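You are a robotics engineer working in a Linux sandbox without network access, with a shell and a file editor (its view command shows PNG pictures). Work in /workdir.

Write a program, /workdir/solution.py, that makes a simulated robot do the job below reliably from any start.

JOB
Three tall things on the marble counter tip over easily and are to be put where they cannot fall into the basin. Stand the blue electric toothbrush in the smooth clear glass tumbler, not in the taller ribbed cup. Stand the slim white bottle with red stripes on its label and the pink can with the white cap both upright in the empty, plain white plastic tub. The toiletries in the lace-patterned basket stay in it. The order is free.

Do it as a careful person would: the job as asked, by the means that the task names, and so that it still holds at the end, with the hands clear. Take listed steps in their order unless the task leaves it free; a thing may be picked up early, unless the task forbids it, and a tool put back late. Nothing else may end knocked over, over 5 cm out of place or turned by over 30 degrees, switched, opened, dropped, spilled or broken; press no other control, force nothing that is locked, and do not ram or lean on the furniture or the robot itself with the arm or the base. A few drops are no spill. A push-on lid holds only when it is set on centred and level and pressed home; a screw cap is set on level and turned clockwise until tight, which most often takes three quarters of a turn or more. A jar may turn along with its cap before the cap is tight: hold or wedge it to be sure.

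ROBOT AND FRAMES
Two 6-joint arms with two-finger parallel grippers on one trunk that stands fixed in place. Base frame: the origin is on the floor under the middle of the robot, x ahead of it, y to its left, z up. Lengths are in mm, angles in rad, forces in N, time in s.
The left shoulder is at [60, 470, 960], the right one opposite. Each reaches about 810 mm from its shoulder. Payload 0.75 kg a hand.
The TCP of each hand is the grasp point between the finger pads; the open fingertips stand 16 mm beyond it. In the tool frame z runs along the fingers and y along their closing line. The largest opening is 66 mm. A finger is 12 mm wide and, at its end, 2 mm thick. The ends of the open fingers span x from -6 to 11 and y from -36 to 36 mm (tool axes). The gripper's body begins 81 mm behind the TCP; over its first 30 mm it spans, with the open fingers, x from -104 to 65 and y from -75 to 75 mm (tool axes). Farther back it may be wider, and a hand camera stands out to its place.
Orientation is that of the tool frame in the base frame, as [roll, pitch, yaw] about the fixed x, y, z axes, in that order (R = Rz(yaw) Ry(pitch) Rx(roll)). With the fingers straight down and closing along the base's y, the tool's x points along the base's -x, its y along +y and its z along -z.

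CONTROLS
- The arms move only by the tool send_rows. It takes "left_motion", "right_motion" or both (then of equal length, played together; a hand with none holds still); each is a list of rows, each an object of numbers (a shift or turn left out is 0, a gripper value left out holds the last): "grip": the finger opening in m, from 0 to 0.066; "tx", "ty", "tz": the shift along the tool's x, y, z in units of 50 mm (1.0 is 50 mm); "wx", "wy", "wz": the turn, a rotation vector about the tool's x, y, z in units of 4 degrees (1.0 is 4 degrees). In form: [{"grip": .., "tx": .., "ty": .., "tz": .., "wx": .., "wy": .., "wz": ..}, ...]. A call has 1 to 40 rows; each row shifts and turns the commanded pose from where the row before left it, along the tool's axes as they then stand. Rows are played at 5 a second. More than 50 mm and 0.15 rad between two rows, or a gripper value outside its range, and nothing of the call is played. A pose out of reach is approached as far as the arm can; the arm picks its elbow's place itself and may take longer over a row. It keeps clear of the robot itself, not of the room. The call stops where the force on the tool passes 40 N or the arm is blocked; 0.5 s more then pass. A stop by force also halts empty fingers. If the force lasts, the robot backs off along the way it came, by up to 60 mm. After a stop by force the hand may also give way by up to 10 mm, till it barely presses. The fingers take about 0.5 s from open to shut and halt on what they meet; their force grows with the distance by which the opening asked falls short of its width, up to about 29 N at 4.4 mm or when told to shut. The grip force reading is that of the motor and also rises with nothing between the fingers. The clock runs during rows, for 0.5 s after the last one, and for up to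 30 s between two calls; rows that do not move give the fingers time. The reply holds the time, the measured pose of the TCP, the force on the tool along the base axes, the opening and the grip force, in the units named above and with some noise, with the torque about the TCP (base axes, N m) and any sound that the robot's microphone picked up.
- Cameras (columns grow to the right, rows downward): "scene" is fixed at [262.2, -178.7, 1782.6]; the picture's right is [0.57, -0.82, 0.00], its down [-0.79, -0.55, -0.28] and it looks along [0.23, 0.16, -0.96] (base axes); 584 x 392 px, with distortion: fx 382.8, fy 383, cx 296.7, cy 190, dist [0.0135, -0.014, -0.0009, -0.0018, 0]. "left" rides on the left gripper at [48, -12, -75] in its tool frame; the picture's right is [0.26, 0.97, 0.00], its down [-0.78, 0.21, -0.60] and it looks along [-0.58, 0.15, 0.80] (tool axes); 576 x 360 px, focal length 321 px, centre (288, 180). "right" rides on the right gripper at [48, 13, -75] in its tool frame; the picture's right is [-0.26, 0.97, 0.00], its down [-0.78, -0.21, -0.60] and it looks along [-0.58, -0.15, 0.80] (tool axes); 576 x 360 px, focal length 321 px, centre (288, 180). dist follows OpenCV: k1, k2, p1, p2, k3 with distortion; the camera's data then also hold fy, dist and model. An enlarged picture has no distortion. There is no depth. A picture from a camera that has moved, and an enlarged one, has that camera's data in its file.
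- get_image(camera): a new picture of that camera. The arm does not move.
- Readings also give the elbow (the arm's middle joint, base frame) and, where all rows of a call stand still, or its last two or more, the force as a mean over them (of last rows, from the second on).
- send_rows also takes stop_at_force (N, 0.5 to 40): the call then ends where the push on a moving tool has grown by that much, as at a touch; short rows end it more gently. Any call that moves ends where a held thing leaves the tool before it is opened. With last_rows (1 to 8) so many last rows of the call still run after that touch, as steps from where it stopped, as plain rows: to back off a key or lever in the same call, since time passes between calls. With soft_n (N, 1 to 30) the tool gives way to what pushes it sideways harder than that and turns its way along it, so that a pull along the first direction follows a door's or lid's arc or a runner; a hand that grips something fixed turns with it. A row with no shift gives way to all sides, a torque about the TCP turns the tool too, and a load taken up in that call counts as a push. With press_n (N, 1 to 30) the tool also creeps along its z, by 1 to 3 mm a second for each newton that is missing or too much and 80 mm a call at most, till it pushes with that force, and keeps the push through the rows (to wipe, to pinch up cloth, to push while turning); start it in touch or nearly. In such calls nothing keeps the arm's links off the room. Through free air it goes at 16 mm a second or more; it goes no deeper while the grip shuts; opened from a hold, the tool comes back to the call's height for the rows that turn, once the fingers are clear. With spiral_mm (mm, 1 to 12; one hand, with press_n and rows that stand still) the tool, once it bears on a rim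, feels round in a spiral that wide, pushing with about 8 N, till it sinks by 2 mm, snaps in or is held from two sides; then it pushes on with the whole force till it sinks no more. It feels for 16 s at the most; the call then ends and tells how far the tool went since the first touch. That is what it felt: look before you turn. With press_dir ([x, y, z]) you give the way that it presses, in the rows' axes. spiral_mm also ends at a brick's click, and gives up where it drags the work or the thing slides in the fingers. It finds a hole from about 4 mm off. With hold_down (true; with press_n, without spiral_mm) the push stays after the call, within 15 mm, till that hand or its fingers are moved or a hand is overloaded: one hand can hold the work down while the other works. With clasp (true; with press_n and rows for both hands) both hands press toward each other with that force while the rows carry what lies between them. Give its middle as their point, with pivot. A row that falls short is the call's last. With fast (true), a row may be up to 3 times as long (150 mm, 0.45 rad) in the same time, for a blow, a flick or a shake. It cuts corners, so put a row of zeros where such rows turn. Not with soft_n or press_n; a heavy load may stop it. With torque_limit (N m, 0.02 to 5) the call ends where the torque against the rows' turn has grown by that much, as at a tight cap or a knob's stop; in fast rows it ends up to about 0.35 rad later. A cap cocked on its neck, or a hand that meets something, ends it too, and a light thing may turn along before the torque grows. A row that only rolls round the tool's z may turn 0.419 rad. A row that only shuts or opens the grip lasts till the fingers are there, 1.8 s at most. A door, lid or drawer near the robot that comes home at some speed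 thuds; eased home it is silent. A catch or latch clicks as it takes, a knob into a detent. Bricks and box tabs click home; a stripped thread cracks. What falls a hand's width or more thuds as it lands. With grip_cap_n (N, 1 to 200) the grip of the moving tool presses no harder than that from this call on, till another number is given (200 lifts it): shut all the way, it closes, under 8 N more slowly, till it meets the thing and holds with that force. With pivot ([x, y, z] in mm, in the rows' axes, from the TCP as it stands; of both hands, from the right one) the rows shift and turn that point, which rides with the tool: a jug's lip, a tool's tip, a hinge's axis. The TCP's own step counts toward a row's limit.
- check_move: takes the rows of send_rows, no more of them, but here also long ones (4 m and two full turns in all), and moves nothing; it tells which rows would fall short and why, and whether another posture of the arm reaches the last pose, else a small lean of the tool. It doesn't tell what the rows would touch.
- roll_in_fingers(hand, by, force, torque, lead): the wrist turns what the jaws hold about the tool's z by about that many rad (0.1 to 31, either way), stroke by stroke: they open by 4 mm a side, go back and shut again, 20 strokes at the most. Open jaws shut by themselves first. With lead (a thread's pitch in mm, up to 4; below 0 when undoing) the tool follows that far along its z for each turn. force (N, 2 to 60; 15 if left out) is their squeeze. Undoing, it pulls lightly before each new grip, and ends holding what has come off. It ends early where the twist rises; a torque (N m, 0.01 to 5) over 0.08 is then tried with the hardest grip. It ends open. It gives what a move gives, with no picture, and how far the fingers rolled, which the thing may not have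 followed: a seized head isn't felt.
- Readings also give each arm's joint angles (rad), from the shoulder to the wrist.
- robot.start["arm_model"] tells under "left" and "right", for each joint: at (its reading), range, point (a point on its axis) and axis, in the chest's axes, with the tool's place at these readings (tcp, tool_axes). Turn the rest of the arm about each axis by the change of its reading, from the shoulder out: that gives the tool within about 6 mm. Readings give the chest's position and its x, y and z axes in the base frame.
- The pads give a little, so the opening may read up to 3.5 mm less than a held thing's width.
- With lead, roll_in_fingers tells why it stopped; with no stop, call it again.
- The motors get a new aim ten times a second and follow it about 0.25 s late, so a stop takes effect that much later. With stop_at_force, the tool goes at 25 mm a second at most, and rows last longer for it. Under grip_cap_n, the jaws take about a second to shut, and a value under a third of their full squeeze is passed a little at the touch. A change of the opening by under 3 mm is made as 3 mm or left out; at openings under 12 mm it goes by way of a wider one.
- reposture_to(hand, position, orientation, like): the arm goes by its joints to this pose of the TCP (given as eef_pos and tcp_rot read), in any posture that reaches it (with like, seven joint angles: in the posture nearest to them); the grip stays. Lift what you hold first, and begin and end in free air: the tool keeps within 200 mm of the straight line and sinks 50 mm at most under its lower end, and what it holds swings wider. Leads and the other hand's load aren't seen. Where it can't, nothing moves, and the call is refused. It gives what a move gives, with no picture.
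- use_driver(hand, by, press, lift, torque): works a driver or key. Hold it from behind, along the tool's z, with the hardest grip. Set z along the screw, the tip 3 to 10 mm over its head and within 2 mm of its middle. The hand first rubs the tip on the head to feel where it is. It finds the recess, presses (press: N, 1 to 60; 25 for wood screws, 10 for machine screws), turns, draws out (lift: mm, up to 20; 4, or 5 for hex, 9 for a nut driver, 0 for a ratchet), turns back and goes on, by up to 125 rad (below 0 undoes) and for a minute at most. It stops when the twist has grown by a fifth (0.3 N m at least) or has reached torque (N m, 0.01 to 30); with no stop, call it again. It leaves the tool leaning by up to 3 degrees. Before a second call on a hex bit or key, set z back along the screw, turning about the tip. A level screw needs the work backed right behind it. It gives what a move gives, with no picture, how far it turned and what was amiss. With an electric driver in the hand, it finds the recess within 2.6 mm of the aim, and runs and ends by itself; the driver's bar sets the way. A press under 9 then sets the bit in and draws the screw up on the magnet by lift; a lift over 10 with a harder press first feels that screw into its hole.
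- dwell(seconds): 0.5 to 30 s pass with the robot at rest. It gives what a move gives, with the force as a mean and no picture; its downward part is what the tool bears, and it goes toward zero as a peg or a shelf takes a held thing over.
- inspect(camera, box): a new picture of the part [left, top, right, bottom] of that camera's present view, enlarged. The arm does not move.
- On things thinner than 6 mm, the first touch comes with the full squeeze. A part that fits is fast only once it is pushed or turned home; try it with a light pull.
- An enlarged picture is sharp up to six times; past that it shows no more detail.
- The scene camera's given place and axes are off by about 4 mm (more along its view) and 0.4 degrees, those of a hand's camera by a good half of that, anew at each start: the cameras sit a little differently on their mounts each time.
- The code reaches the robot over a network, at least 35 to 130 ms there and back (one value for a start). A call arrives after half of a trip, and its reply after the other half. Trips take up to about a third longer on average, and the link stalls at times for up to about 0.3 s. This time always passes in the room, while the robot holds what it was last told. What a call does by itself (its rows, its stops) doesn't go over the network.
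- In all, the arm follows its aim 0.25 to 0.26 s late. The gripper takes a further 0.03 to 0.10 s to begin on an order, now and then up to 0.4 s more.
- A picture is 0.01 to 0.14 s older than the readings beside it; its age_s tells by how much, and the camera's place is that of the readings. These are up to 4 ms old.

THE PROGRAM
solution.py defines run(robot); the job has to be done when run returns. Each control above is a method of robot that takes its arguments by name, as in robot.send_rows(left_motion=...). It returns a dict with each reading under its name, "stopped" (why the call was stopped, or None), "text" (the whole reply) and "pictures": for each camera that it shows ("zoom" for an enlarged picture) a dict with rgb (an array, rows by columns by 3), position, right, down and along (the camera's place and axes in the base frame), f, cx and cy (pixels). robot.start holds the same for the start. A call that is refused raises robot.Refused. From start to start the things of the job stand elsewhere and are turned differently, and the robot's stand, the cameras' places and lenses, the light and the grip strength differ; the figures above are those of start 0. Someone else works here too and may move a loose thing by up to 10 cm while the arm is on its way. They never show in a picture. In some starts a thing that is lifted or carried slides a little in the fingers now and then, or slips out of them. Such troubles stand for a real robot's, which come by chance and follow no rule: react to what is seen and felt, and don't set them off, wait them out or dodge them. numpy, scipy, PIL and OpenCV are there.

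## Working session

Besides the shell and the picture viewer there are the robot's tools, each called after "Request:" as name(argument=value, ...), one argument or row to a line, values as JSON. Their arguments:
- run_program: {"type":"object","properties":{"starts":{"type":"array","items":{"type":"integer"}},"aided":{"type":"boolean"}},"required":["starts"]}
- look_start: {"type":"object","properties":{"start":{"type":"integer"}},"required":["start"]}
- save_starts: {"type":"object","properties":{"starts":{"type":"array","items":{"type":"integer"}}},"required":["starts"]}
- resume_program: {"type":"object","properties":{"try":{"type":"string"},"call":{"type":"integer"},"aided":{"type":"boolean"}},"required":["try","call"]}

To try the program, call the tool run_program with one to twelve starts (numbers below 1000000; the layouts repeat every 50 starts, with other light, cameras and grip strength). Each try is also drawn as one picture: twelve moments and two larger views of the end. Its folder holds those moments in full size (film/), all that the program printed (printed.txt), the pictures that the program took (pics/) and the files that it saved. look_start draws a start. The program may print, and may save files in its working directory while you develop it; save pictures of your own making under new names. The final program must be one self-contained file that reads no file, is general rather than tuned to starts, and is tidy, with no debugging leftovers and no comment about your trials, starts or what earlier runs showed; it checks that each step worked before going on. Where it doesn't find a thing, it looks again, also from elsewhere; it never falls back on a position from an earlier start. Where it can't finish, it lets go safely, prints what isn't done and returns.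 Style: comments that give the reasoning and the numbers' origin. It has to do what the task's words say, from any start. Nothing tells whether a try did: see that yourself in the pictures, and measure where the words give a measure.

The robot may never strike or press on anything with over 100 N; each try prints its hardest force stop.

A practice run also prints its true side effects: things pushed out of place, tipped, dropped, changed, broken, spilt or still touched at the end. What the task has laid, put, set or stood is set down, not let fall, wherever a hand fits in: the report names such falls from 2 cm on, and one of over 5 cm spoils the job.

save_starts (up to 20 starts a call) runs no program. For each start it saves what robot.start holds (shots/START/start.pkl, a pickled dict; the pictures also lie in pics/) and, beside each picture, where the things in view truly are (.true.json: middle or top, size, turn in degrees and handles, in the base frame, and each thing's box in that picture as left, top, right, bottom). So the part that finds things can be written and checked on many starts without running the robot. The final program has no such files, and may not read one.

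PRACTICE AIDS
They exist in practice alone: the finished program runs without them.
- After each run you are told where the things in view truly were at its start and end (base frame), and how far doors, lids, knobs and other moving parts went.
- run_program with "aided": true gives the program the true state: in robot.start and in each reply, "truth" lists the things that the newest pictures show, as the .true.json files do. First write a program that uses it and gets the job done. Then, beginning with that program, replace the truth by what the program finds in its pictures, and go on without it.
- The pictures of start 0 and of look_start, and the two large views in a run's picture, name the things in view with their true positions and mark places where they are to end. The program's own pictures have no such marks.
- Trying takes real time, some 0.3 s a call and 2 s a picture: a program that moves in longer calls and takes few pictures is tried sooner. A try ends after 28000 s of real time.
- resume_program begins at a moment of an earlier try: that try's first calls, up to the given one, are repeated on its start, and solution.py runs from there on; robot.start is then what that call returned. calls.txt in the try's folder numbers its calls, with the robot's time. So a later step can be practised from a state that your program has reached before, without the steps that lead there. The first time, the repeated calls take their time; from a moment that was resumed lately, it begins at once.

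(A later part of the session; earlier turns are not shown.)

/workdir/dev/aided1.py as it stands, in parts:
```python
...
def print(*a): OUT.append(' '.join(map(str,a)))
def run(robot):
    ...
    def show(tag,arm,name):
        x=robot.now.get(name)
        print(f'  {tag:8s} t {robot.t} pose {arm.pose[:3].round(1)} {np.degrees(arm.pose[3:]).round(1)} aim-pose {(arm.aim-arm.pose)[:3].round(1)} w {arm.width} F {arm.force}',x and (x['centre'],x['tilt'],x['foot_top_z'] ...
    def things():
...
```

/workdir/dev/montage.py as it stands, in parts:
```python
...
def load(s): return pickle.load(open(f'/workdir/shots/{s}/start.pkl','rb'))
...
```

Request:
run_program(
  starts=[2,7,8,9,10,11,12,13,14,15,16,17],
  aided=true,
)

```text
start 2: the program ran to its end; ended at 117 s after 98 calls; force stops 0; side effects: none; picture: runs/008_start2/film.png
truly, at the start (base frame, mm): electric toothbrush middle [484.0, -145.0, 1002.0], turned 158.0 degrees; tooth glass top [596.0, -186.0, 907.0], turned 178.0 degrees; colour developer bottle middle [522.0, 149.0, 966.0], turned -61.0 degrees; white plastic tub top [443.0, -32.0, 899.0], turned -175.0 degrees; hair mousse can middle [617.0, 90.0, 985.0], turned -42.0 degrees; white plastic tub middle [443.0, -32.0, 934.0], turned -175.0 degrees; electric toothbrush head middle [488.0, -134.0, 1103.0], turned to -0.0 degrees (shut 0.0, open 360.0); hair gel tube middle [712.0, 64.0, 1015.0], turned -135.0 degrees
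truly, at the end (base frame, mm): electric toothbrush middle [592.0, -186.0, 1014.0], turned 142.0 degrees; colour developer bottle middle [462.0, -38.0, 970.0], turned -90.0 degrees; hair mousse can middle [433.0, 16.0, 989.0], turned -63.0 degrees; white plastic tub middle [443.0, -28.0, 934.0], turned -176.0 degrees
truly, parts that move: electric toothbrush head turns from 0 (shut) to 360 (open) degrees: -0 at the start, -0 to -0 on the way, 0 at the end; electric toothbrush button slides from 0 (shut) to 4 (open) mm: -0 at the start, -0 to -0 on the way, -0 at the end
[]

start 7: the program ran to its end; ended at 127 s after 98 calls; force stops 0; side effects: none; picture: runs/008_start7/film.png
truly, at the start (base frame, mm): electric toothbrush middle [470.0, -155.0, 1002.0], turned -79.0 degrees; tooth glass top [585.0, -153.0, 907.0], turned 45.0 degrees; colour developer bottle middle [603.0, 102.0, 966.0], turned -165.0 degrees; white plastic tub top [440.0, 22.0, 899.0], turned 93.0 degrees; hair mousse can middle [573.0, 2.0, 985.0], turned 162.0 degrees; white plastic tub middle [440.0, 22.0, 934.0], turned 93.0 degrees; electric toothbrush head middle [458.0, -157.0, 1103.0], turned to -0.0 degrees (shut 0.0, open 360.0); electric toothbrush button middle [451.0, -159.0, 985.0], slid to -0.0 (shut 0.0, open 4.0); hair colour box middle [635.0, -995.0, 972.0], turned -172.0 degrees
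truly, at the end (base frame, mm): electric toothbrush middle [586.0, -151.0, 1014.0], turned -84.0 degrees; tooth glass top [585.0, -153.0, 907.0], turned 45.0 degrees; colour developer bottle middle [404.0, 42.0, 970.0], turned -166.0 degrees; white plastic tub top [440.0, 22.0, 899.0], turned 93.0 degrees; hair mousse can middle [467.0, 15.0, 989.0], turned 151.0 degrees; white plastic tub middle [440.0, 22.0, 934.0], turned 93.0 degrees; electric toothbrush head middle [575.0, -152.0, 1115.0], turned to -0.0 degrees (shut 0.0, open 360.0)
truly, parts that move: electric toothbrush head turns from 0 (shut) to 360 (open) degrees: -0 at the start, -0 to -0 on the way, -0 at the end; electric toothbrush button slides from 0 (shut) to 4 (open) mm: -0 at the start, -0 to -0 on the way, -0 at the end; basin hot tap turns from 0 (shut) to 180 (open) degrees: 0 at the start, 0 to 0 on the way, 0 at the end; basin plug slides from 0 (shut) to 8 (open) mm: 8 at the start, 8 to 8 on the way, 8 at the end; basin plug rod slides from 0 (shut) to 20 (open) mm: -0 at the start, -0 to -0 on the way, -0 at the end
[]

start 8: the program ran to its end; ended at 146 s after 118 calls; force stops 0; side effects: none; picture: runs/008_start8/film.png
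truly, at the start (base frame, mm): electric toothbrush middle [432.0, -193.0, 1002.0], turned 5.0 degrees; tooth glass top [547.0, -199.0, 907.0], turned 21.0 degrees; colour developer bottle middle [604.0, 235.0, 966.0], turned -154.0 degrees; white plastic tub top [510.0, 14.0, 899.0], turned 65.0 degrees; hair mousse can middle [692.0, -87.0, 985.0], turned 133.0 degrees; white plastic tub middle [510.0, 14.0, 934.0], turned 65.0 degrees; electric toothbrush head middle [433.0, -205.0, 1103.0], turned to -0.0 degrees (shut 0.0, open 360.0); electric toothbrush button middle [433.0, -212.0, 985.0], slid to -0.0 (shut 0.0, open 4.0)
truly, at the end (base frame, mm): electric toothbrush middle [539.0, -203.0, 1014.0], turned -4.0 degrees; colour developer bottle middle [489.0, 6.0, 970.0], turned 159.0 degrees; white plastic tub top [516.0, 11.0, 899.0], turned 64.0 degrees; hair mousse can middle [561.0, 1.0, 989.0], turned 106.0 degrees; electric toothbrush head middle [538.0, -215.0, 1115.0], turned to 5.3 degrees (shut 0.0, open 360.0); electric toothbrush button middle [538.0, -223.0, 997.0], slid to -0.0 (shut 0.0, open 4.0)
truly, parts that move: electric toothbrush head turns from 0 (shut) to 360 (open) degrees: -0 at the start, -0 to 5.4 on the way, 5.3 at the end; electric toothbrush button slides from 0 (shut) to 4 (open) mm: -0 at the start, -0 to -0 on the way, -0 at the end; basin hot tap turns from 0 (shut) to 180 (open) degrees: 0 at the start, 0 to 0 on the way, 0 at the end; basin plug rod slides from 0 (shut) to 20 (open) mm: -0 at the start, -0 to -0 on the way, -0 at the end
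['   STOP stopped in row 6 (left hand): the held thing left the tool; the commanded pose is now the measured one', 'LOST stopped in row 6 (left hand): the held thing left the tool; the commanded pose is now the measured one']

start 9: the program ran to its end; ended at 143 s after 112 calls; force stops 0; side effects: none; picture: runs/008_start9/film.png
truly, at the start (base frame, mm): electric toothbrush middle [381.0, -55.0, 1002.0], turned 90.0 degrees; tooth glass top [571.0, -185.0, 907.0], turned 121.0 degrees; colour developer bottle middle [625.0, 108.0, 966.0], turned 101.0 degrees; white plastic tub top [510.0, -33.0, 899.0], turned -173.0 degrees; hair mousse can middle [698.0, -98.0, 985.0], turned 176.0 degrees; electric toothbrush head middle [393.0, -55.0, 1103.0], turned to -0.0 degrees (shut 0.0, open 360.0); white plastic tub middle [510.0, -33.0, 934.0], turned -173.0 degrees; tooth glass middle [571.0, -185.0, 941.0], turned 121.0 degrees
truly, at the end (base frame, mm): electric toothbrush middle [571.0, -188.0, 1014.0], turned 68.0 degrees; colour developer bottle middle [515.0, -5.0, 970.0], turned 79.0 degrees; hair mousse can middle [505.0, -67.0, 989.0], turned -140.0 degrees
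truly, parts that move: electric toothbrush head turns from 0 (shut) to 360 (open) degrees: -0 at the start, -0 to -0 on the way, -0 at the end; electric toothbrush button slides from 0 (shut) to 4 (open) mm: -0 at the start, -0 to -0 on the way, -0 at the end; basin hot tap turns from 0 (shut) to 180 (open) degrees: 0 at the start, 0 to 0 on the way, 0 at the end; basin plug rod slides from 0 (shut) to 20 (open) mm: -0 at the start, -0 to -0 on the way, -0 at the end; basin cold tap turns from 0 (shut) to 180 (open) degrees: 0 at the start, 0 to 0 on the way, 0 at the end
["MOVED {'can': array([10.,  6., -1.])}"]

start 10: the program ran to its end; ended at 124 s after 98 calls; force stops 0; side effects: none; picture: runs/008_start10/film.png
truly, at the start (base frame, mm): electric toothbrush middle [464.0, -299.0, 1002.0], turned -52.0 degrees; tooth glass top [586.0, -276.0, 907.0], turned 0.0 degrees; colour developer bottle middle [536.0, 133.0, 966.0], turned -48.0 degrees; white plastic tub top [469.0, -150.0, 899.0], turned -1.0 degrees; hair mousse can middle [715.0, -178.0, 985.0], turned -105.0 degrees; white plastic tub middle [469.0, -150.0, 934.0], turned -1.0 degrees; washing machine power key middle [222.0, -879.0, 768.0], slid to -0.0 (shut 0.0, open 4.0); electric toothbrush head middle [455.0, -306.0, 1103.0], turned to -0.0 degrees (shut 0.0, open 360.0); electric toothbrush button middle [449.0, -311.0, 985.0], slid to -0.0 (shut 0.0, open 4.0); deodorant stick middle [714.0, 43.0, 985.0], turned -110.0 degrees; hair gel tube middle [712.0, -36.0, 1015.0], turned -135.0 degrees
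truly, at the end (base frame, mm): electric toothbrush middle [587.0, -279.0, 1014.0], turned -52.0 degrees; tooth glass top [586.0, -276.0, 907.0], turned 0.0 degrees; colour developer bottle middle [460.0, -116.0, 970.0], turned -109.0 degrees; hair mousse can middle [483.0, -181.0, 989.0], turned -106.0 degrees; white plastic tub middle [469.0, -150.0, 934.0], turned -1.0 degrees
truly, parts that move: washing machine power key slides from 0 (shut) to 4 (open) mm: -0 at the start, -0 to -0 on the way, -0 at the end; electric toothbrush head turns from 0 (shut) to 360 (open) degrees: -0 at the start, -0 to -0 on the way, -0 at the end; electric toothbrush button slides from 0 (shut) to 4 (open) mm: -0 at the start, -0 to -0 on the way, -0 at the end; basin hot tap turns from 0 (shut) to 180 (open) degrees: 0 at the start, 0 to 0 on the way, 0 at the end
[]

start 11: the program ran to its end; ended at 125 s after 98 calls; force stops 0; side effects: none; picture: runs/008_start11/film.png
truly, at the start (base frame, mm): electric toothbrush middle [514.0, -247.0, 1002.0], turned -27.0 degrees; tooth glass top [600.0, -210.0, 907.0], turned 180.0 degrees; colour developer bottle middle [577.0, 136.0, 966.0], turned 25.0 degrees; white plastic tub top [466.0, -88.0, 899.0], turned 162.0 degrees; hair mousse can middle [684.0, -210.0, 985.0], turned 14.0 degrees; white plastic tub middle [466.0, -88.0, 934.0], turned 162.0 degrees; electric toothbrush head middle [509.0, -258.0, 1103.0], turned to -0.0 degrees (shut 0.0, open 360.0); electric toothbrush button middle [505.0, -265.0, 985.0], slid to -0.0 (shut 0.0, open 4.0); tooth glass middle [600.0, -210.0, 941.0], turned 180.0 degrees; hair gel tube middle [712.0, 14.0, 1015.0], turned -135.0 degrees; deodorant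 stick middle [714.0, 93.0, 985.0], turned -110.0 degrees
truly, at the end (base frame, mm): electric toothbrush middle [601.0, -209.0, 1014.0], turned -26.0 degrees; colour developer bottle middle [490.0, -61.0, 970.0], turned -20.0 degrees; white plastic tub top [466.0, -88.0, 899.0], turned 162.0 degrees; hair mousse can middle [446.0, -116.0, 989.0], turned 10.0 degrees; white plastic tub middle [466.0, -88.0, 934.0], turned 162.0 degrees
truly, parts that move: electric toothbrush head turns from 0 (shut) to 360 (open) degrees: -0 at the start, -0 to -0 on the way, 0 at the end; electric toothbrush button slides from 0 (shut) to 4 (open) mm: -0 at the start, -0 to -0 on the way, -0 at the end; basin hot tap turns from 0 (shut) to 180 (open) degrees: 0 at the start, 0 to 0 on the way, 0 at the end; basin plug rod slides from 0 (shut) to 20 (open) mm: -0 at the start, -0 to -0 on the way, -0 at the end
[]

start 12: the program ran to its end; ended at 117 s after 98 calls; force stops 0; side effects: none; picture: runs/008_start12/film.png
truly, at the start (base frame, mm): electric toothbrush middle [479.0, -229.0, 1002.0], turned -114.0 degrees; colour developer bottle middle [488.0, 136.0, 966.0], turned -11.0 degrees; white plastic tub top [441.0, -115.0, 899.0], turned -101.0 degrees; hair mousse can middle [586.0, -63.0, 985.0], turned 95.0 degrees; electric toothbrush head middle [468.0, -224.0, 1103.0], turned to -0.0 degrees (shut 0.0, open 360.0); electric toothbrush button middle [461.0, -221.0, 985.0], slid to -0.0 (shut 0.0, open 4.0); white plastic tub middle [441.0, -115.0, 934.0], turned -101.0 degrees; tooth glass middle [594.0, -240.0, 941.0], turned 136.0 degrees; hair gel tube middle [712.0, 14.0, 1015.0], turned -135.0 degrees; deodorant stick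 middle [714.0, 93.0, 985.0], turned -110.0 degrees
truly, at the end (base frame, mm): electric toothbrush middle [589.0, -240.0, 1014.0], turned -121.0 degrees; colour developer bottle middle [413.0, -96.0, 970.0], turned -35.0 degrees; hair mousse can middle [472.0, -136.0, 989.0], turned 93.0 degrees; white plastic tub middle [441.0, -115.0, 934.0], turned -101.0 degrees
truly, parts that move: electric toothbrush head turns from 0 (shut) to 360 (open) degrees: -0 at the start, -0 to -0 on the way, 0 at the end; electric toothbrush button slides from 0 (shut) to 4 (open) mm: -0 at the start, -0 to -0 on the way, -0 at the end; basin hot tap turns from 0 (shut) to 180 (open) degrees: 0 at the start, 0 to 0 on the way, 0 at the end; basin plug slides from 0 (shut) to 8 (open) mm: 8 at the start, 8 to 8 on the way, 8 at the end; basin plug rod slides from 0 (shut) to 20 (open) mm: -0 at the start, -0 to -0 on the way, -0 at the end
[]

start 13: the program ran to its end; ended at 124 s after 98 calls; force stops 0; side effects: none; picture: runs/008_start13/film.png
truly, at the start (base frame, mm): electric toothbrush middle [459.0, -79.0, 1002.0], turned -31.0 degrees; tooth glass top [552.0, -147.0, 907.0], turned -49.0 degrees; colour developer bottle middle [525.0, 200.0, 966.0], turned 163.0 degrees; white plastic tub top [488.0, 52.0, 899.0], turned 179.0 degrees; hair mousse can middle [596.0, -9.0, 985.0], turned 102.0 degrees; electric toothbrush head middle [453.0, -89.0, 1103.0], turned to 0.0 degrees (shut 0.0, open 360.0); white plastic tub middle [488.0, 52.0, 934.0], turned 179.0 degrees; electric toothbrush button middle [449.0, -96.0, 985.0], slid to -0.0 (shut 0.0, open 4.0); tooth glass middle [552.0, -147.0, 941.0], turned -49.0 degrees
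truly, at the end (base frame, mm): electric toothbrush middle [554.0, -149.0, 1014.0], turned -45.0 degrees; tooth glass top [552.0, -147.0, 907.0], turned -49.0 degrees; colour developer bottle middle [476.0, 81.0, 970.0], turned 126.0 degrees; white plastic tub top [488.0, 52.0, 899.0], turned 179.0 degrees; hair mousse can middle [501.0, 20.0, 989.0], turned 110.0 degrees; electric toothbrush head middle [546.0, -158.0, 1115.0], turned to 0.0 degrees (shut 0.0, open 360.0); white plastic tub middle [488.0, 52.0, 934.0], turned 179.0 degrees; electric toothbrush button middle [541.0, -163.0, 997.0], slid to -0.0 (shut 0.0, open 4.0)
truly, parts that move: electric toothbrush head turns from 0 (shut) to 360 (open) degrees: 0 at the start, 0 to 0 on the way, 0 at the end; electric toothbrush button slides from 0 (shut) to 4 (open) mm: -0 at the start, -0 to -0 on the way, -0 at the end; basin hot tap turns from 0 (shut) to 180 (open) degrees: 0 at the start, 0 to 0 on the way, 0 at the end; basin plug rod slides from 0 (shut) to 20 (open) mm: -0 at the start, -0 to -0 on the way, -0 at the end
[]

start 14: the program ran to its end; ended at 120 s after 98 calls; force stops 0; side effects: none; picture: runs/008_start14/film.png
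truly, at the start (base frame, mm): electric toothbrush middle [385.0, -126.0, 1002.0], turned -84.0 degrees; tooth glass top [510.0, -161.0, 907.0], turned -113.0 degrees; colour developer bottle middle [504.0, 118.0, 966.0], turned 37.0 degrees; white plastic tub top [500.0, -20.0, 899.0], turned 180.0 degrees; hair mousse can middle [613.0, -53.0, 985.0], turned 169.0 degrees; electric toothbrush head middle [373.0, -127.0, 1103.0], turned to -0.0 degrees (shut 0.0, open 360.0); electric toothbrush button middle [366.0, -128.0, 985.0], slid to -0.0 (shut 0.0, open 4.0); tooth glass middle [510.0, -161.0, 941.0], turned -113.0 degrees; white plastic tub middle [500.0, -20.0, 934.0], turned 180.0 degrees
truly, at the end (base frame, mm): electric toothbrush middle [510.0, -164.0, 1014.0], turned -91.0 degrees; tooth glass top [510.0, -161.0, 907.0], turned -113.0 degrees; colour developer bottle middle [482.0, 28.0, 970.0], turned 14.0 degrees; white plastic tub top [500.0, -16.0, 899.0], turned 179.0 degrees; hair mousse can middle [509.0, -39.0, 989.0], turned -169.0 degrees; electric toothbrush head middle [498.0, -164.0, 1115.0], turned to 0.0 degrees (shut 0.0, open 360.0); electric toothbrush button middle [491.0, -164.0, 997.0], slid to -0.0 (shut 0.0, open 4.0); tooth glass middle [510.0, -161.0, 941.0], turned -113.0 degrees
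truly, parts that move: electric toothbrush head turns from 0 (shut) to 360 (open) degrees: -0 at the start, -0 to -0 on the way, 0 at the end; electric toothbrush button slides from 0 (shut) to 4 (open) mm: -0 at the start, -0 to -0 on the way, -0 at the end; basin hot tap turns from 0 (shut) to 180 (open) degrees: 0 at the start, 0 to 0 on the way, 0 at the end; basin plug slides from 0 (shut) to 8 (open) mm: 8 at the start, 8 to 8 on the way, 8 at the end; basin plug rod slides from 0 (shut) to 20 (open) mm: -0 at the start, -0 to -0 on the way, -0 at the end
[]

start 15: the program ran to its end; ended at 123 s after 98 calls; force stops 0; side effects: none; picture: runs/008_start15/film.png
truly, at the start (base frame, mm): electric toothbrush middle [497.0, -159.0, 1002.0], turned -156.0 degrees; tooth glass top [594.0, -184.0, 907.0], turned 146.0 degrees; colour developer bottle middle [595.0, 217.0, 966.0], turned -113.0 degrees; white plastic tub top [500.0, 18.0, 899.0], turned 139.0 degrees; hair mousse can middle [635.0, -60.0, 985.0], turned -163.0 degrees; white plastic tub middle [500.0, 18.0, 934.0], turned 139.0 degrees; electric toothbrush head middle [492.0, -148.0, 1103.0], turned to -0.0 degrees (shut 0.0, open 360.0); electric toothbrush button middle [489.0, -142.0, 985.0], slid to -0.0 (shut 0.0, open 4.0)
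truly, at the end (base frame, mm): electric toothbrush middle [581.0, -189.0, 1014.0], turned 93.0 degrees; colour developer bottle middle [527.0, 41.0, 970.0], turned -150.0 degrees; hair mousse can middle [476.0, 2.0, 989.0], turned -153.0 degrees
truly, parts that move: electric toothbrush head turns from 0 (shut) to 360 (open) degrees: -0 at the start, -293.2 to -0 on the way, -292.2 at the end; electric toothbrush button slides from 0 (shut) to 4 (open) mm: -0 at the start, -0 to -0 on the way, -0 at the end; basin hot tap turns from 0 (shut) to 180 (open) degrees: 0 at the start, 0 to 0 on the way, 0 at the end
[]

start 16: the program crashed; ended at 18 s after 17 calls; force stops 0; side effects: none; picture: runs/008_start16/film.png
truly, at the start (base frame, mm): electric toothbrush middle [523.0, -113.0, 1002.0], turned 169.0 degrees; tooth glass top [600.0, -110.0, 907.0], turned 180.0 degrees; colour developer bottle middle [533.0, 242.0, 966.0], turned -62.0 degrees; white plastic tub top [478.0, 17.0, 899.0], turned -87.0 degrees; hair mousse can middle [605.0, 81.0, 985.0], turned 3.0 degrees; electric toothbrush head middle [525.0, -101.0, 1103.0], turned to -0.0 degrees (shut 0.0, open 360.0); white plastic tub middle [478.0, 17.0, 934.0], turned -87.0 degrees; electric toothbrush button middle [527.0, -94.0, 985.0], slid to -0.0 (shut 0.0, open 4.0); tooth glass middle [600.0, -110.0, 941.0], turned 180.0 degrees; hair gel tube middle [712.0, 114.0, 1015.0], turned -135.0 degrees; deodorant stick middle [714.0, 193.0, 985.0], turned -110.0 degrees; dental floss card middle [719.0, 258.0, 968.0], turned -95.0 degrees
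truly, at the end (base frame, mm): electric toothbrush middle [523.0, -113.0, 1002.0], turned 169.0 degrees; tooth glass top [600.0, -110.0, 907.0], turned 180.0 degrees; colour developer bottle middle [533.0, 242.0, 966.0], turned -62.0 degrees; white plastic tub top [478.0, 17.0, 899.0], turned -87.0 degrees; hair mousse can middle [605.0, 81.0, 985.0], turned 3.0 degrees; electric toothbrush head middle [525.0, -101.0, 1103.0], turned to -0.0 degrees (shut 0.0, open 360.0); electric toothbrush button middle [527.0, -94.0, 985.0], slid to -0.0 (shut 0.0, open 4.0); tooth glass middle [600.0, -110.0, 941.0], turned 180.0 degrees; white plastic tub middle [478.0, 17.0, 934.0], turned -87.0 degrees; ribbed rinse cup middle [794.0, -138.0, 958.0], turned 180.0 degrees; hair gel tube middle [712.0, 114.0, 1015.0], turned -135.0 degrees; herb tonic bottle middle [757.0, 85.0, 979.0], turned -110.0 degrees; hair wax tin middle [804.0, -55.0, 923.0], turned -120.0 degrees; basin hot tap middle [755.0, -338.0, 959.0], turned to 0.0 degrees (shut 0.0, open 180.0); body foam can middle [763.0, 150.0, 1003.0], turned -110.0 degrees; deodorant stick middle [714.0, 193.0, 985.0], turned -110.0 degrees
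truly, parts that move: electric toothbrush head turns from 0 (shut) to 360 (open) degrees: -0 at the start, -0 to -0 on the way, -0 at the end; electric toothbrush button slides from 0 (shut) to 4 (open) mm: -0 at the start, -0 to -0 on the way, -0 at the end; basin hot tap turns from 0 (shut) to 180 (open) degrees: 0 at the start, 0 to 0 on the way, 0 at the end
[]
Traceback (most recent call last):
  File "solution.py", line 643, in run
    a.grip(np.linspace(a.width,0,8),8); z0=a.pose[2]; show('shut',a,n)
    ~~~~~~^^^^^^^^^^^^^^^^^^^^^^^^^^^^
  File "solution.py", line 522, in grip
    self.send(np.tile(self.aim, (rows, 1)), grip=width, **options)
    ~~~~~~~~~^^^^^^^^^^^^^^^^^^^^^^^^^^^^^^^^^^^^^^^^^^^^^^^^^^^^^
  File "solution.py", line 479, in send
    reply = self.robot.send_rows(**{self.side + "_motion": rows}, **options)
  File "solution.py", line 587, in f
    rep=getattr(s.r,n)(**k); s.note(rep)
Refused: 0.06609999999999999 is not a number from 0 to 0.066

start 17: the program ran to its end; ended at 122 s after 98 calls; force stops 0; side effects: none; picture: runs/008_start17/film.png
truly, at the start (base frame, mm): electric toothbrush middle [438.0, -202.0, 1002.0], turned -41.0 degrees; tooth glass top [536.0, -188.0, 907.0], turned -88.0 degrees; colour developer bottle middle [598.0, 136.0, 966.0], turned 37.0 degrees; white plastic tub top [452.0, -39.0, 899.0], turned 58.0 degrees; hair mousse can middle [613.0, -27.0, 985.0], turned -78.0 degrees; white plastic tub middle [452.0, -39.0, 934.0], turned 58.0 degrees; electric toothbrush head middle [430.0, -211.0, 1103.0], turned to -0.0 degrees (shut 0.0, open 360.0); tooth glass middle [536.0, -188.0, 941.0], turned -88.0 degrees; hair gel tube middle [712.0, 64.0, 1015.0], turned -135.0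 degrees
truly, at the end (base frame, mm): electric toothbrush middle [533.0, -185.0, 1014.0], turned -41.0 degrees; tooth glass top [536.0, -188.0, 907.0], turned -88.0 degrees; colour developer bottle middle [421.0, -38.0, 970.0], turned 21.0 degrees; white plastic tub top [452.0, -39.0, 899.0], turned 58.0 degrees; hair mousse can middle [486.0, -36.0, 989.0], turned -84.0 degrees; electric toothbrush head middle [525.0, -195.0, 1115.0], turned to 56.4 degrees (shut 0.0, open 360.0); white plastic tub middle [452.0, -39.0, 934.0], turned 58.0 degrees; electric toothbrush button middle [520.0, -200.0, 997.0], slid to -0.0 (shut 0.0, open 4.0)
truly, parts that move: electric toothbrush head turns from 0 (shut) to 360 (open) degrees: -0 at the start, -0 to 56.4 on the way, 56.4 at the end; door thumb turn turns from 0 (shut) to 90 (open) degrees: -0 at the start, -0 to -0 on the way, -0 at the end; electric toothbrush button slides from 0 (shut) to 4 (open) mm: -0 at the start, -0 to -0 on the way, -0 at the end; basin hot tap turns from 0 (shut) to 180 (open) degrees: 0 at the start, 0 to 0 on the way, 0 at the end; basin plug slides from 0 (shut) to 8 (open) mm: 8 at the start, 8 to 8 on the way, 8 at the end
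[]
```

```bash
cd /workdir/runs; c(){ sed -e 's/aim-pose/ap/' | cut -c1-210; }; grep -B9 -A26 "STOP" 008_start8/trace.txt | c; echo; grep -B9 -A12 MOVED 008_start9/trace.txt | c
```

```text
  open     t 79.1 pose [ 545.5 -199.5 1074.6] [-6.9 28.8  1.7] ap [-1.  -1.4 -3.3] w 65.9 F [2.6 3.5 6.3] ([539.0, -203.0, 1014.0], 0, [907.0, 1122.0])
  back     t None pose [ 477.1 -186.5 1087.4] [-7.3 29.5  0. ] ap [-4.4 -4.9 11.3] w 65.9 F [13.1 13.2  1.5] ([539.0, -203.0, 1014.0], 0, [907.0, 1122.0])
bottle left [ 604.  235. 1023.] [30. 24.  0.] [ 491.4   15.2 1027. ] [-7. 24.  0.]
  pre      t None pose [ 537.1  196.9 1040.9] [29.5 24.8 -0. ] ap [ 3.4  1.4 -2.3] w 65.9 F [-11.   13.1  -1.7] ([604.0, 235.0, 966.0], 0, [895.0, 1037.0])
  mid      t None pose [ 569.4  215.9 1031. ] [30.6 24.   0.1] ap [ 2.4 -0.  -1.6] w 65.9 F [-12.4  10.9  -0.5] ([604.0, 235.0, 966.0], 0, [895.0, 1037.0])
  16       t 93.9 pose [ 590.4  227.8 1026.4] [30.3 23.6  0. ] ap [ 2.4 -0.6 -1.6] w 65.9 F [-14.2  11.5  -1.1] ([604.0, 235.0, 966.0], 0, [895.0, 1037.0])
  at       t None pose [ 603.   235.6 1022.3] [30.  23.9 -0.2] ap [ 3.4 -1.2 -0.9] w 65.9 F [-15.1  11.9   0.7] ([604.0, 235.0, 966.0], 0, [895.0, 1037.0])
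  shut     t 97.7 pose [ 604.5  235.5 1022.7] [29.6 24.   0.3] ap [ 1.9 -1.1 -1.3] w 23.8 F [-12.8  11.1   0.7] ([606.0, 230.0, 966.0], 0, [895.0, 1037.0])
  lift     t None pose [ 606.9  233.3 1040.4] [30.1 24.7  1.7] ap [-0.5  1.1 16. ] w 23.8 F [-6.4  5.3 -6.4] ([608.0, 229.0, 985.0], 1, [913.0, 1056.0])
   STOP stopped in row 6 (left hand): the held thing left the tool; the commanded pose is now the measured one
  arrive   t 102.1 pose [ 571.7  182.9 1091.3] [17.8 24.5  1.4] ap [0. 0. 0.] w 0.0 F [ 1.3 -0.4  1.1] ([589.0, 206.0, 966.0], 0, [895.0, 1037.0])
  hover    t None pose [ 571.7  182.9 1091.3] [17.8 24.5  1.4] ap [0. 0. 0.] w 0.0 F [ 1.3 -0.4  1.1] ([588.0, 207.0, 966.0], 0, [895.0, 1037.0])
  hover    t None pose [ 571.7  182.9 1091.3] [17.8 24.5  1.4] ap [0. 0. 0.] w 0.0 F [ 1.3 -0.4  1.1] ([588.0, 207.0, 966.0], 0, [895.0, 1037.0])
LOST stopped in row 6 (left hand): the held thing left the tool; the commanded pose is now the measured one
{'name': 'colour developer bottle', 'centre': [588.0, 206.0, 966.0], 'size': [44.0, 44.0, 142.0], 'yaw': -165.0, 'tilt': 0, 'foot_top_z': [895.0, 1037.0]}
bottle left [ 588.  206. 1023.] [22. 30.  0.] [ 491.4   15.2 1027. ] [-15.  30.   0.]
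  pre      t None pose [ 519.1  179.2 1046.4] [22.1 30.2 -0.2] ap [ 2.  -0.9 -4. ] w 65.9 F [-9.9 13.1 -1.8] ([588.0, 206.0, 966.0], 0, [895.0, 1037.0])
  mid      t None pose [ 549.8  191.2 1034.5] [22.7 30.2 -0.3] ap [ 2.7 -1.6 -4.6] w 65.9 F [-12.7  12.   -0.6] ([588.0, 206.0, 966.0], 0, [895.0, 1037.0])
  16       t 116.3 pose [ 574.1  199.2 1026.8] [22.5 29.7 -0.1] ap [ 2.3 -0.8 -4.3] w 65.9 F [-13.4  12.7  -1.3] ([588.0, 206.0, 966.0], 0, [895.0, 1037.0])
  at       t None pose [ 587.5  206.5 1022.7] [22.7 30.   0.6] ap [ 2.8 -1.3 -4. ] w 65.9 F [-14.7  10.6  -1.6] ([588.0, 206.0, 966.0], 0, [895.0, 1037.0])
  shut     t 120.6 pose [ 588.8  206.6 1023.4] [22.7 29.9  0.5] ap [ 1.5 -1.4 -4.7] w 23.4 F [-7.4  6.3  0.7] ([590.0, 200.0, 966.0], 0, [895.0, 1037.0])
  lift     t None pose [ 590.2  204.9 1042.9] [23.2 30.5  1.7] ap [ 0.1  0.3 10.8] w 23.4 F [-7.4  5.8 -6.9] ([591.0, 200.0, 986.0], 1, [915.0, 1058.0])
  arrive   t 126.7 pose [ 490.7   17.8 1123.9] [-14.8  30.3   0.2] ap [ 0.7 -2.6 -0.5] w 23.4 F [-10.3  18.1  -7.8] ([489.0, 9.0, 1070.0], 0, [999.0, 1141.0])
  hover    t None pose [ 490.7   17.8 1123.9] [-14.8  30.3   0.2] ap [ 0.7 -2.6 -0.5] w 23.4 F [-10.3  18.1  -7.8] ([489.0, 9.0, 1070.0], 1, [999.0, 1141.0])
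  hover    t None pose [ 490.7   17.8 1123.9] [-14.8  30.3   0.2] ap [ 0.7 -2.6 -0.5] w 23.4 F [-10.3  18.1  -7.8] ([489.0, 9.0, 1070.0], 1, [999.0, 1141.0])
  d84      t 128.2 pose [ 491.9   14.9 1117.9] [-14.9  29.8  -0.3] ap [ 0.1 -2.2 -7. ] w 23.4 F [ 1.2 -2.   5.2] ([490.0, 5.0, 1064.0], 1, [992.0, 1135.0])
  d51      t 130.2 pose [ 490.6   14.7 1078.4] [-14.7  29.8  -0.2] ap [ 0.9 -1.7 -7. ] w 23.4 F [ 1.8 -2.1  4.6] ([488.0, 5.0, 1023.0], 1, [952.0, 1095.0])
  d22      t 132.0 pose [ 490.1   13.8 1048.5] [-15.5  29.8   0. ] ap [ 2.1 -0.3 -6.1] w 23.4 F [ 1.1 -2.5  4.5] ([487.0, 4.0, 993.0], 0, [922.0, 1064.0])
  d9       t 133.3 pose [ 491.4   14.6 1037.7] [-15.3  29.9   0.1] ap [ 2.1  0.3 -7.4] w 23.4 F [ 0.7 -0.8  4. ] ([488.0, 4.0, 982.0], 0, [911.0, 1053.0])
  d2       t 134.6 pose [ 492.4   15.6 1030. ] [-15.   30.2  -0.1] ap [ 1.1 -0.  -8. ] w 23.4 F [-0.5 -2.6  5. ] ([488.0, 5.0, 974.0], 0, [902.0, 1045.0])
  down     t 135.8 pose [ 493.    16.6 1026.5] [-14.8  29.8  -0.2] ap [ 0.5 -1.  -8.5] w 23.4 F [ 1.2 -2.1  5.1] ([489.0, 6.0, 970.0], 0, [899.0, 1041.0])
  down     t 136.9 pose [ 493.5   16.1 1026.3] [-14.8  29.3   0. ] ap [ -0.   -0.5 -12.3] w 23.4 F [ 3.8 -6.9  8.5] ([489.0, 6.0, 970.0], 0, [899.0, 1041.0])
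  down     t None pose [ 493.5   16.1 1026.3] [-14.8  29.3   0. ] ap [ -0.   -0.5 -12.3] w 23.4 F [ 3.8 -6.9  8.5] ([489.0, 6.0, 970.0], 0, [899.0, 1041.0])
  open     t 139.2 pose [ 492.9   15.9 1025.7] [-15.   29.5   0.1] ap [  0.6  -0.3 -11.7] w 57.2 F [-3.1  5.5 -3.6] ([489.0, 6.0, 970.0], 0, [899.0, 1041.0])
  back     t None pose [ 425.2   32.  1028.9] [-14.1  30.9   1.6] ap [-1.7  2.3 12.5] w 57.2 F [ 10.  -15.9  -1.2] ([489.0, 6.0, 970.0], 0, [899.0, 1041.0])

  down     t 37.1 pose [ 518.6   -1.1 1026.6] [-38.2  35.7  -0.1] ap [-1.6  2.7 21. ] w 23.1 F [ 14.4 -17.3   1.2] ([517.0, -2.0, 971.0], 3, [899.0, 1044.0])
  down     t None pose [ 518.6   -1.1 1026.6] [-38.2  35.7  -0.1] ap [-1.6  2.7 21. ] w 23.1 F [ 14.4 -17.3   1.2] ([517.0, -2.0, 971.0], 3, [899.0, 1044.0])
  open     t 38.6 pose [ 5.1930e+02 -3.0000e-01  1.0271e+03] [-37.8  35.5  -0. ] ap [-2.3  1.9 20.5] w 57.1 F [ 11.7 -15.    0.7] ([515.0, -5.0, 970.0], 0, [899.0, 1041.0])
  back     t None pose [ 465.2   42.8 1065.2] [-37.8  34.9  -0.1] ap [-4.7  2.3 13.6] w 57.1 F [ 13.8 -13.5   0.4] ([515.0, -5.0, 970.0], 0, [899.0, 1041.0])
can right [ 698.  -98. 1045.] [45. 18.  0.] [ 500.   -66.5 1049. ] [75. 18.  0.]
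  pre      t None pose [ 644.8 -151.7 1063.7] [45.2 17.8 -0.1] ap [ 0.8  1.3 -7. ] w 66.0 F [ 3.9 -0.9  6. ] ([698.0, -98.0, 985.0], 0, [895.0, 1075.0])
  mid      t None pose [ 666.5 -127.9 1043. ] [44.8 18.8  0.2] ap [3.  1.9 1.6] w 66.0 F [-17.6  -7.7   1. ] ([698.0, -98.0, 985.0], 0, [895.0, 1075.0])
  16       t 54.8 pose [ 689.8 -110.2 1048.7] [44.9 18.1  0.1] ap [0.  2.9 0.4] w 66.0 F [-16.4  -7.3   1.9] ([703.0, -95.0, 986.0], 4, [894.0, 1078.0])
  at       t None pose [ 698.7  -98.  1045.7] [44.8 17.9  0. ] ap [-0.7  2.9 -0.3] w 66.0 F [-23.5  -9.2   0.4] ([708.0, -92.0, 987.0], 8, [894.0, 1081.0])
MOVED {'can': array([10.,  6., -1.])}
can right [ 697.  -99. 1045.] [45. 18.  0.] [ 500.   -66.5 1049. ] [75. 18.  0.]
  pre      t None pose [ 644.9 -152.4 1061.6] [45.2 17.8 -0.2] ap [-0.3  1.  -4.9] w 66.0 F [2.9 0.1 4.9] ([697.0, -99.0, 985.0], 0, [895.0, 1075.0])
  mid      t None pose [ 666.2 -131.2 1047.1] [44.8 18.8  0.4] ap [ 1.2  3.9 -0.4] w 66.0 F [-19.   -7.5   0.5] ([697.0, -99.0, 985.0], 0, [895.0, 1075.0])
  16       t 74.3 pose [ 686.4 -109.9 1045.4] [45.  18.   0.1] ap [0.6 3.6 1.7] w 66.0 F [-19.9  -8.5   0.5] ([701.0, -96.0, 986.0], 3, [895.0, 1078.0])
  at       t None pose [ 698.3  -97.8 1046.3] [45. 18.  0.] ap [-0.7  2.4  0.4] w 66.0 F [-23.9  -9.2  -0.6] ([704.0, -98.0, 986.0], 4, [895.0, 1078.0])
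  shut     t 78.8 pose [ 698.   -95.4 1046.2] [45.2 17.7 -0.5] ap [-0.4  0.   0.5] w 44.9 F [-6.7 -2.8  3.2] ([703.0, -105.0, 987.0], 6, [894.0, 1079.0])
  lift     t None pose [ 692.1  -97.9 1046.1] [45.5 20.   0.4] ap [-3.9 -2.  35.6] w 44.7 F [16.6  7.2 -6.6] ([696.0, -107.0, 987.0], 6, [894.0, 1080.0])
  arrive   t 85.3 pose [ 502.3  -69.3 1140.4] [75.1 19.2  0.1] ap [-2.3  2.8  5.8] w 44.7 F [-3.2 -3.3 -0.8] ([507.0, -72.0, 1087.0], 5, [995.0, 1179.0])
  hover    t None pose [ 502.3  -69.3 1140.4] [75.1 19.2  0.1] ap [-2.3  2.8  5.8] w 44.7 F [-3.2 -3.3 -0.8] ([507.0, -72.0, 1087.0], 5, [995.0, 1179.0])
  hover    t None pose [ 502.3  -69.3 1140.4] [75.1 19.2  0.1] ap [-2.3  2.8  5.8] w 44.7 F [-3.2 -3.3 -0.8] ([507.0, -72.0, 1087.0], 5, [995.0, 1179.0])
  d84      t 87.2 pose [ 499.7  -65.  1135.3] [75.1 17.7 -0.2] ap [-2.   1.4  4.7] w 44.7 F [8.5 2.7 4.5] ([506.0, -66.0, 1082.0], 6, [990.0, 1174.0])
  d51      t 89.0 pose [ 497.9  -66.6 1108.5] [74.9 17.4 -0.7] ap [ 0.1  1.5 -2.6] w 44.7 F [1.9 0.3 4.6] ([507.0, -68.0, 1054.0], 6, [962.0, 1146.0])
```

```bash
cd /workdir/runs; c(){ sed -e 's/aim-pose/ap/' | cut -c1-210; }; grep -A20 "^brush" 008_start15/trace.txt | c; echo; grep -A20 "^brush" 008_start17/trace.txt | c; python - <<'E'
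import sys; sys.path.insert(0,'/workdir/dev')
import pickle
for s in (15,17):
  L=pickle.load(open(f'/workdir/runs/008_start{s}/log.pkl','rb'))
  print([ (e['tag'],e['truth']['brush']['yaw'],e['truth']['brush']['tilt']) for e in L if e['name']=='brush'])
E
```

```text
brush right [ 497. -159. 1055.] [ 7. 30.  0.] [ 594. -184. 1067.] [ 0. 30.  0.]
  pre      t None pose [ 421.9 -170.  1082.3] [ 7.4 30.3 -0. ] ap [ 3.3  1.5 -7.9] w 65.9 F [-8.8 -8.9 -1.8] ([497.0, -159.0, 1002.0], 0, [895.0, 1110.0])
  mid      t None pose [ 457.1 -163.5 1065.3] [ 7.5 30.1  0.1] ap [ 3.   0.7 -7.3] w 65.9 F [-9.3 -9.8 -2.3] ([497.0, -159.0, 1002.0], 0, [895.0, 1110.0])
  16       t 18.6 pose [ 481.6 -160.6 1059.4] [ 7.4 30.   0.1] ap [ 3.   0.3 -7.6] w 65.9 F [-11.2  -9.8  -2.2] ([497.0, -159.0, 1002.0], 0, [895.0, 1110.0])
  at       t None pose [ 497.  -158.8 1055.6] [ 7.4 30.   0.1] ap [ 3.   0.1 -8.2] w 65.9 F [-11.7  -9.8  -2.3] ([497.0, -159.0, 1002.0], 0, [895.0, 1110.0])
  shut     t 22.7 pose [ 499.  -158.6 1057.2] [ 7.7 29.5  0.2] ap [ 1.  -0.1 -9.8] w 7.6 F [-6.6 -6.9  0.1] ([497.0, -161.0, 1003.0], 1, [895.0, 1111.0])
  lift     t None pose [ 500.5 -156.5 1073.7] [ 7.2 31.1 -1. ] ap [-0.5 -2.2  8.7] w 6.8 F [-2.8 -3.6 -3.1] ([498.0, -161.0, 1005.0], 1, [897.0, 1112.0])
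  arrive   t 27.9 pose [ 589.9 -185.6 1189.9] [ 0.5 29.   0.4] ap [  4.1   1.6 -18.7] w 6.8 F [-14.9 -10.1  -3.8] ([582.0, -188.0, 1092.0], 9, [983.0, 1201.0])
  hover    t None pose [ 589.9 -185.6 1189.9] [ 0.5 29.   0.4] ap [  4.1   1.6 -18.7] w 6.8 F [-14.9 -10.1  -3.8] ([582.0, -189.0, 1092.0], 9, [983.0, 1201.0])
  hover    t None pose [ 589.9 -185.6 1189.9] [ 0.5 29.   0.4] ap [  4.1   1.6 -18.7] w 6.8 F [-14.9 -10.1  -3.8] ([581.0, -189.0, 1091.0], 10, [983.0, 1200.0])
  d90      t 29.8 pose [ 596.5 -181.3 1150. ] [-0.1 31.2  0.2] ap [ 1.6 -1.1 -9.5] w 6.8 F [1.5 2.6 6.4] ([591.0, -183.0, 1052.0], 7, [944.0, 1161.0])
  d57      t 31.4 pose [ 599.  -181.8 1112.8] [-0.8 31.  -1.1] ap [-3.4 -3.3  3.9] w 6.8 F [16.5 13.9  7.8] ([593.0, -187.0, 1015.0], 7, [906.0, 1124.0])
  d22      t 33.0 pose [ 593.4 -186.9 1112.4] [ 0.3 27.9  0.6] ap [ -2.8  -0.4 -17.3] w 6.7 F [13.1 10.  14. ] ([591.0, -189.0, 1015.0], 5, [907.0, 1124.0])
  d9       t 34.8 pose [ 592.3 -186.3 1111. ] [ 1.3 26.5  1.3] ap [ -1.1   1.9 -50.1] w 6.8 F [10.4  8.7 26.2] ([590.0, -189.0, 1015.0], 5, [907.0, 1124.0])
  d2       t 36.7 pose [ 594.1 -183.5 1089.4] [ 0.9 28.5  1.4] ap [ -1.2   1.4 -68.3] w 6.1 F [-1.5 -2.9 26.8] ([587.0, -187.0, 1015.0], 4, [907.0, 1124.0])
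  down     t 37.9 pose [ 593.9 -183.9 1086.3] [ 0.8 28.7  1.6] ap [ -1.    1.8 -69.2] w 6.1 F [-2.7 -0.2 29.8] ([586.0, -187.0, 1015.0], 3, [907.0, 1123.0])
  down     t 39.1 pose [ 594.4 -183.5 1079.6] [ 0.7 28.9  1.5] ap [ -1.5   1.4 -66.5] w 6.7 F [ 0.8  1.1 29.5] ([585.0, -187.0, 1015.0], 3, [907.0, 1123.0])
  down     t None pose [ 594.4 -183.5 1079.6] [ 0.7 28.9  1.5] ap [ -1.5   1.4 -66.5] w 6.7 F [ 0.8  1.1 29.5] ([585.0, -187.0, 1015.0], 3, [907.0, 1123.0])
  open     t 40.6 pose [ 593.6 -181.7 1024.9] [-1.3 34.3 -1. ] ap [ -0.7  -0.4 -11.8] w 65.9 F [2.8 1.4 5.3] ([581.0, -189.0, 1014.0], 0, [907.0, 1122.0])
  back     t None pose [ 523.9 -179.8 1034. ] [-2.1 35.6 -2.6] ap [-3.4 -2.3  6.5] w 65.9 F [14.8 12.6 -0.2] ([581.0, -189.0, 1014.0], 0, [907.0, 1122.0])
bottle left [ 595.  217. 1023.] [22. 30.  0.] [ 531.2   32.6 1027. ] [-15.  30.   0.]

brush right [ 438. -202. 1055.] [ 0. 30.  0.] [ 536. -188. 1067.] [-7. 30.  0.]
  pre      t None pose [ 362.4 -201.6 1087.9] [ 0.5 30.   1.2] ap [  3.2  -0.4 -13.5] w 66.0 F [0.1 1.8 6.5] ([438.0, -202.0, 1002.0], 0, [895.0, 1110.0])
  mid      t None pose [ 398.  -203.4 1062.5] [-0.3 30.  -0.6] ap [  2.6   1.  -10.1] w 66.0 F [-5.9 -5.5  0.3] ([438.0, -202.0, 1002.0], 0, [895.0, 1110.0])
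  16       t 18.6 pose [ 421.7 -202.2 1056.9] [-0.5 30.3 -0.4] ap [ 3.4  1.2 -7.9] w 66.0 F [ -9.5 -10.1  -2.2] ([438.0, -202.0, 1002.0], 0, [895.0, 1110.0])
  at       t None pose [ 438.7 -201.5 1055.4] [ 0.1 29.8 -0.1] ap [ 2.7  0.7 -8.3] w 66.0 F [-10.  -10.   -2.3] ([438.0, -202.0, 1002.0], 0, [895.0, 1110.0])
  shut     t 22.9 pose [ 439.4 -200.3 1056.5] [ 0.2 29.8  0.3] ap [ 2.  -0.5 -9.4] w 9.8 F [-4.  -4.5  0.5] ([437.0, -193.0, 1004.0], 5, [895.0, 1113.0])
  lift     t None pose [ 441.5 -196.7 1074. ] [-0.3 31.2 -1.7] ap [-0.1 -4.1  8.1] w 8.5 F [ 0.7 -0.4 -4.6] ([440.0, -191.0, 1004.0], 5, [895.0, 1112.0])
  arrive   t 28.5 pose [ 532.2 -185.8 1175.6] [-7.5 30.8 -0. ] ap [ 3.8 -2.2 -5.1] w 8.5 F [-14.1 -13.  -10.1] ([531.0, -181.0, 1106.0], 4, [998.0, 1214.0])
  hover    t None pose [ 532.2 -185.8 1175.6] [-7.5 30.8 -0. ] ap [ 3.8 -2.2 -5.1] w 8.5 F [-14.1 -13.  -10.1] ([531.0, -181.0, 1106.0], 4, [998.0, 1214.0])
  hover    t None pose [ 532.2 -185.8 1175.6] [-7.5 30.8 -0. ] ap [ 3.8 -2.2 -5.1] w 8.5 F [-14.1 -13.  -10.1] ([531.0, -181.0, 1106.0], 4, [998.0, 1214.0])
  d90      t 30.0 pose [ 538.3 -187.  1160.4] [-7.2 30.   0.4] ap [ 1.5 -3.2 -7. ] w 8.5 F [4.5 6.3 6. ] ([538.0, -181.0, 1090.0], 3, [982.0, 1199.0])
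  d57      t 31.8 pose [ 538.4 -188.9 1122.3] [-8.  30.1 -0.3] ap [-0.9 -2.3 -3.8] w 8.5 F [5.8 7.7 5.8] ([539.0, -183.0, 1053.0], 3, [944.0, 1161.0])
  d22      t 33.5 pose [ 536.9 -189.4 1092.1] [-7.6 29.7  0.1] ap [-1.8 -0.9 -5.4] w 8.5 F [5.6 6.2 5. ] ([537.0, -182.0, 1022.0], 3, [914.0, 1130.0])
  d9       t 34.9 pose [ 536.4 -189.3 1085. ] [-7.4 29.  -0.1] ap [ -2.2   0.4 -12.9] w 8.5 F [5.8 7.4 9.4] ([537.0, -182.0, 1015.0], 3, [907.0, 1123.0])
  d2       t 36.2 pose [ 536.3 -187.7 1084.9] [-6.7 28.4  0.2] ap [ -2.5   0.1 -27.3] w 8.5 F [ 9.7  9.7 17.2] ([537.0, -180.0, 1015.0], 3, [907.0, 1123.0])
  down     t 37.4 pose [ 536.4 -187.9 1084.8] [-6.5 28.1  0.4] ap [ -2.6   0.3 -31.2] w 8.5 F [ 8.9  9.5 19.9] ([537.0, -180.0, 1015.0], 3, [907.0, 1123.0])
  down     t 38.6 pose [ 536.5 -188.1 1084.8] [-6.5 27.7  0.6] ap [ -2.7   0.5 -35.2] w 8.5 F [ 8.4  9.7 20.6] ([537.0, -180.0, 1015.0], 3, [907.0, 1123.0])
  down     t None pose [ 536.5 -188.1 1084.8] [-6.5 27.7  0.6] ap [ -2.7   0.5 -35.2] w 8.5 F [ 8.4  9.7 20.6] ([537.0, -180.0, 1015.0], 3, [907.0, 1123.0])
  open     t 40.8 pose [ 533.5 -187.2 1062.6] [-6.9 30.4  0.7] ap [  0.3  -0.4 -13. ] w 66.0 F [1.  3.6 5.8] ([533.0, -185.0, 1014.0], 0, [907.0, 1122.0])
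  back     t None pose [ 465.5 -173.7 1073.9] [-7.7 31.  -1.4] ap [-3.5 -4.4  3.1] w 66.0 F [13.  14.3  0.2] ([533.0, -185.0, 1014.0], 0, [907.0, 1122.0])
can right [ 613.  -27. 1045.] [15. 18.  0.] [ 486.1  -43.8 1049. ] [ 7. 18.  0.]
[('pre', -156.0, 0), ('pre_scene', -156.0, 0), ('mid', -156.0, 0), ('at', -156.0, 0), ('lift', -157.0, 1), ('hover', 91.0, 9), ('hover_scene', 91.0, 10), ('down', 93.0, 3), ('back', 93.0, 0)]
[('pre', -41.0, 0), ('pre_scene', -41.0, 0), ('mid', -41.0, 0), ('at', -41.0, 0), ('lift', -33.0, 5), ('hover', -43.0, 4), ('hover_scene', -43.0, 4), ('down', -41.0, 3), ('back', -41.0, 0)]
```

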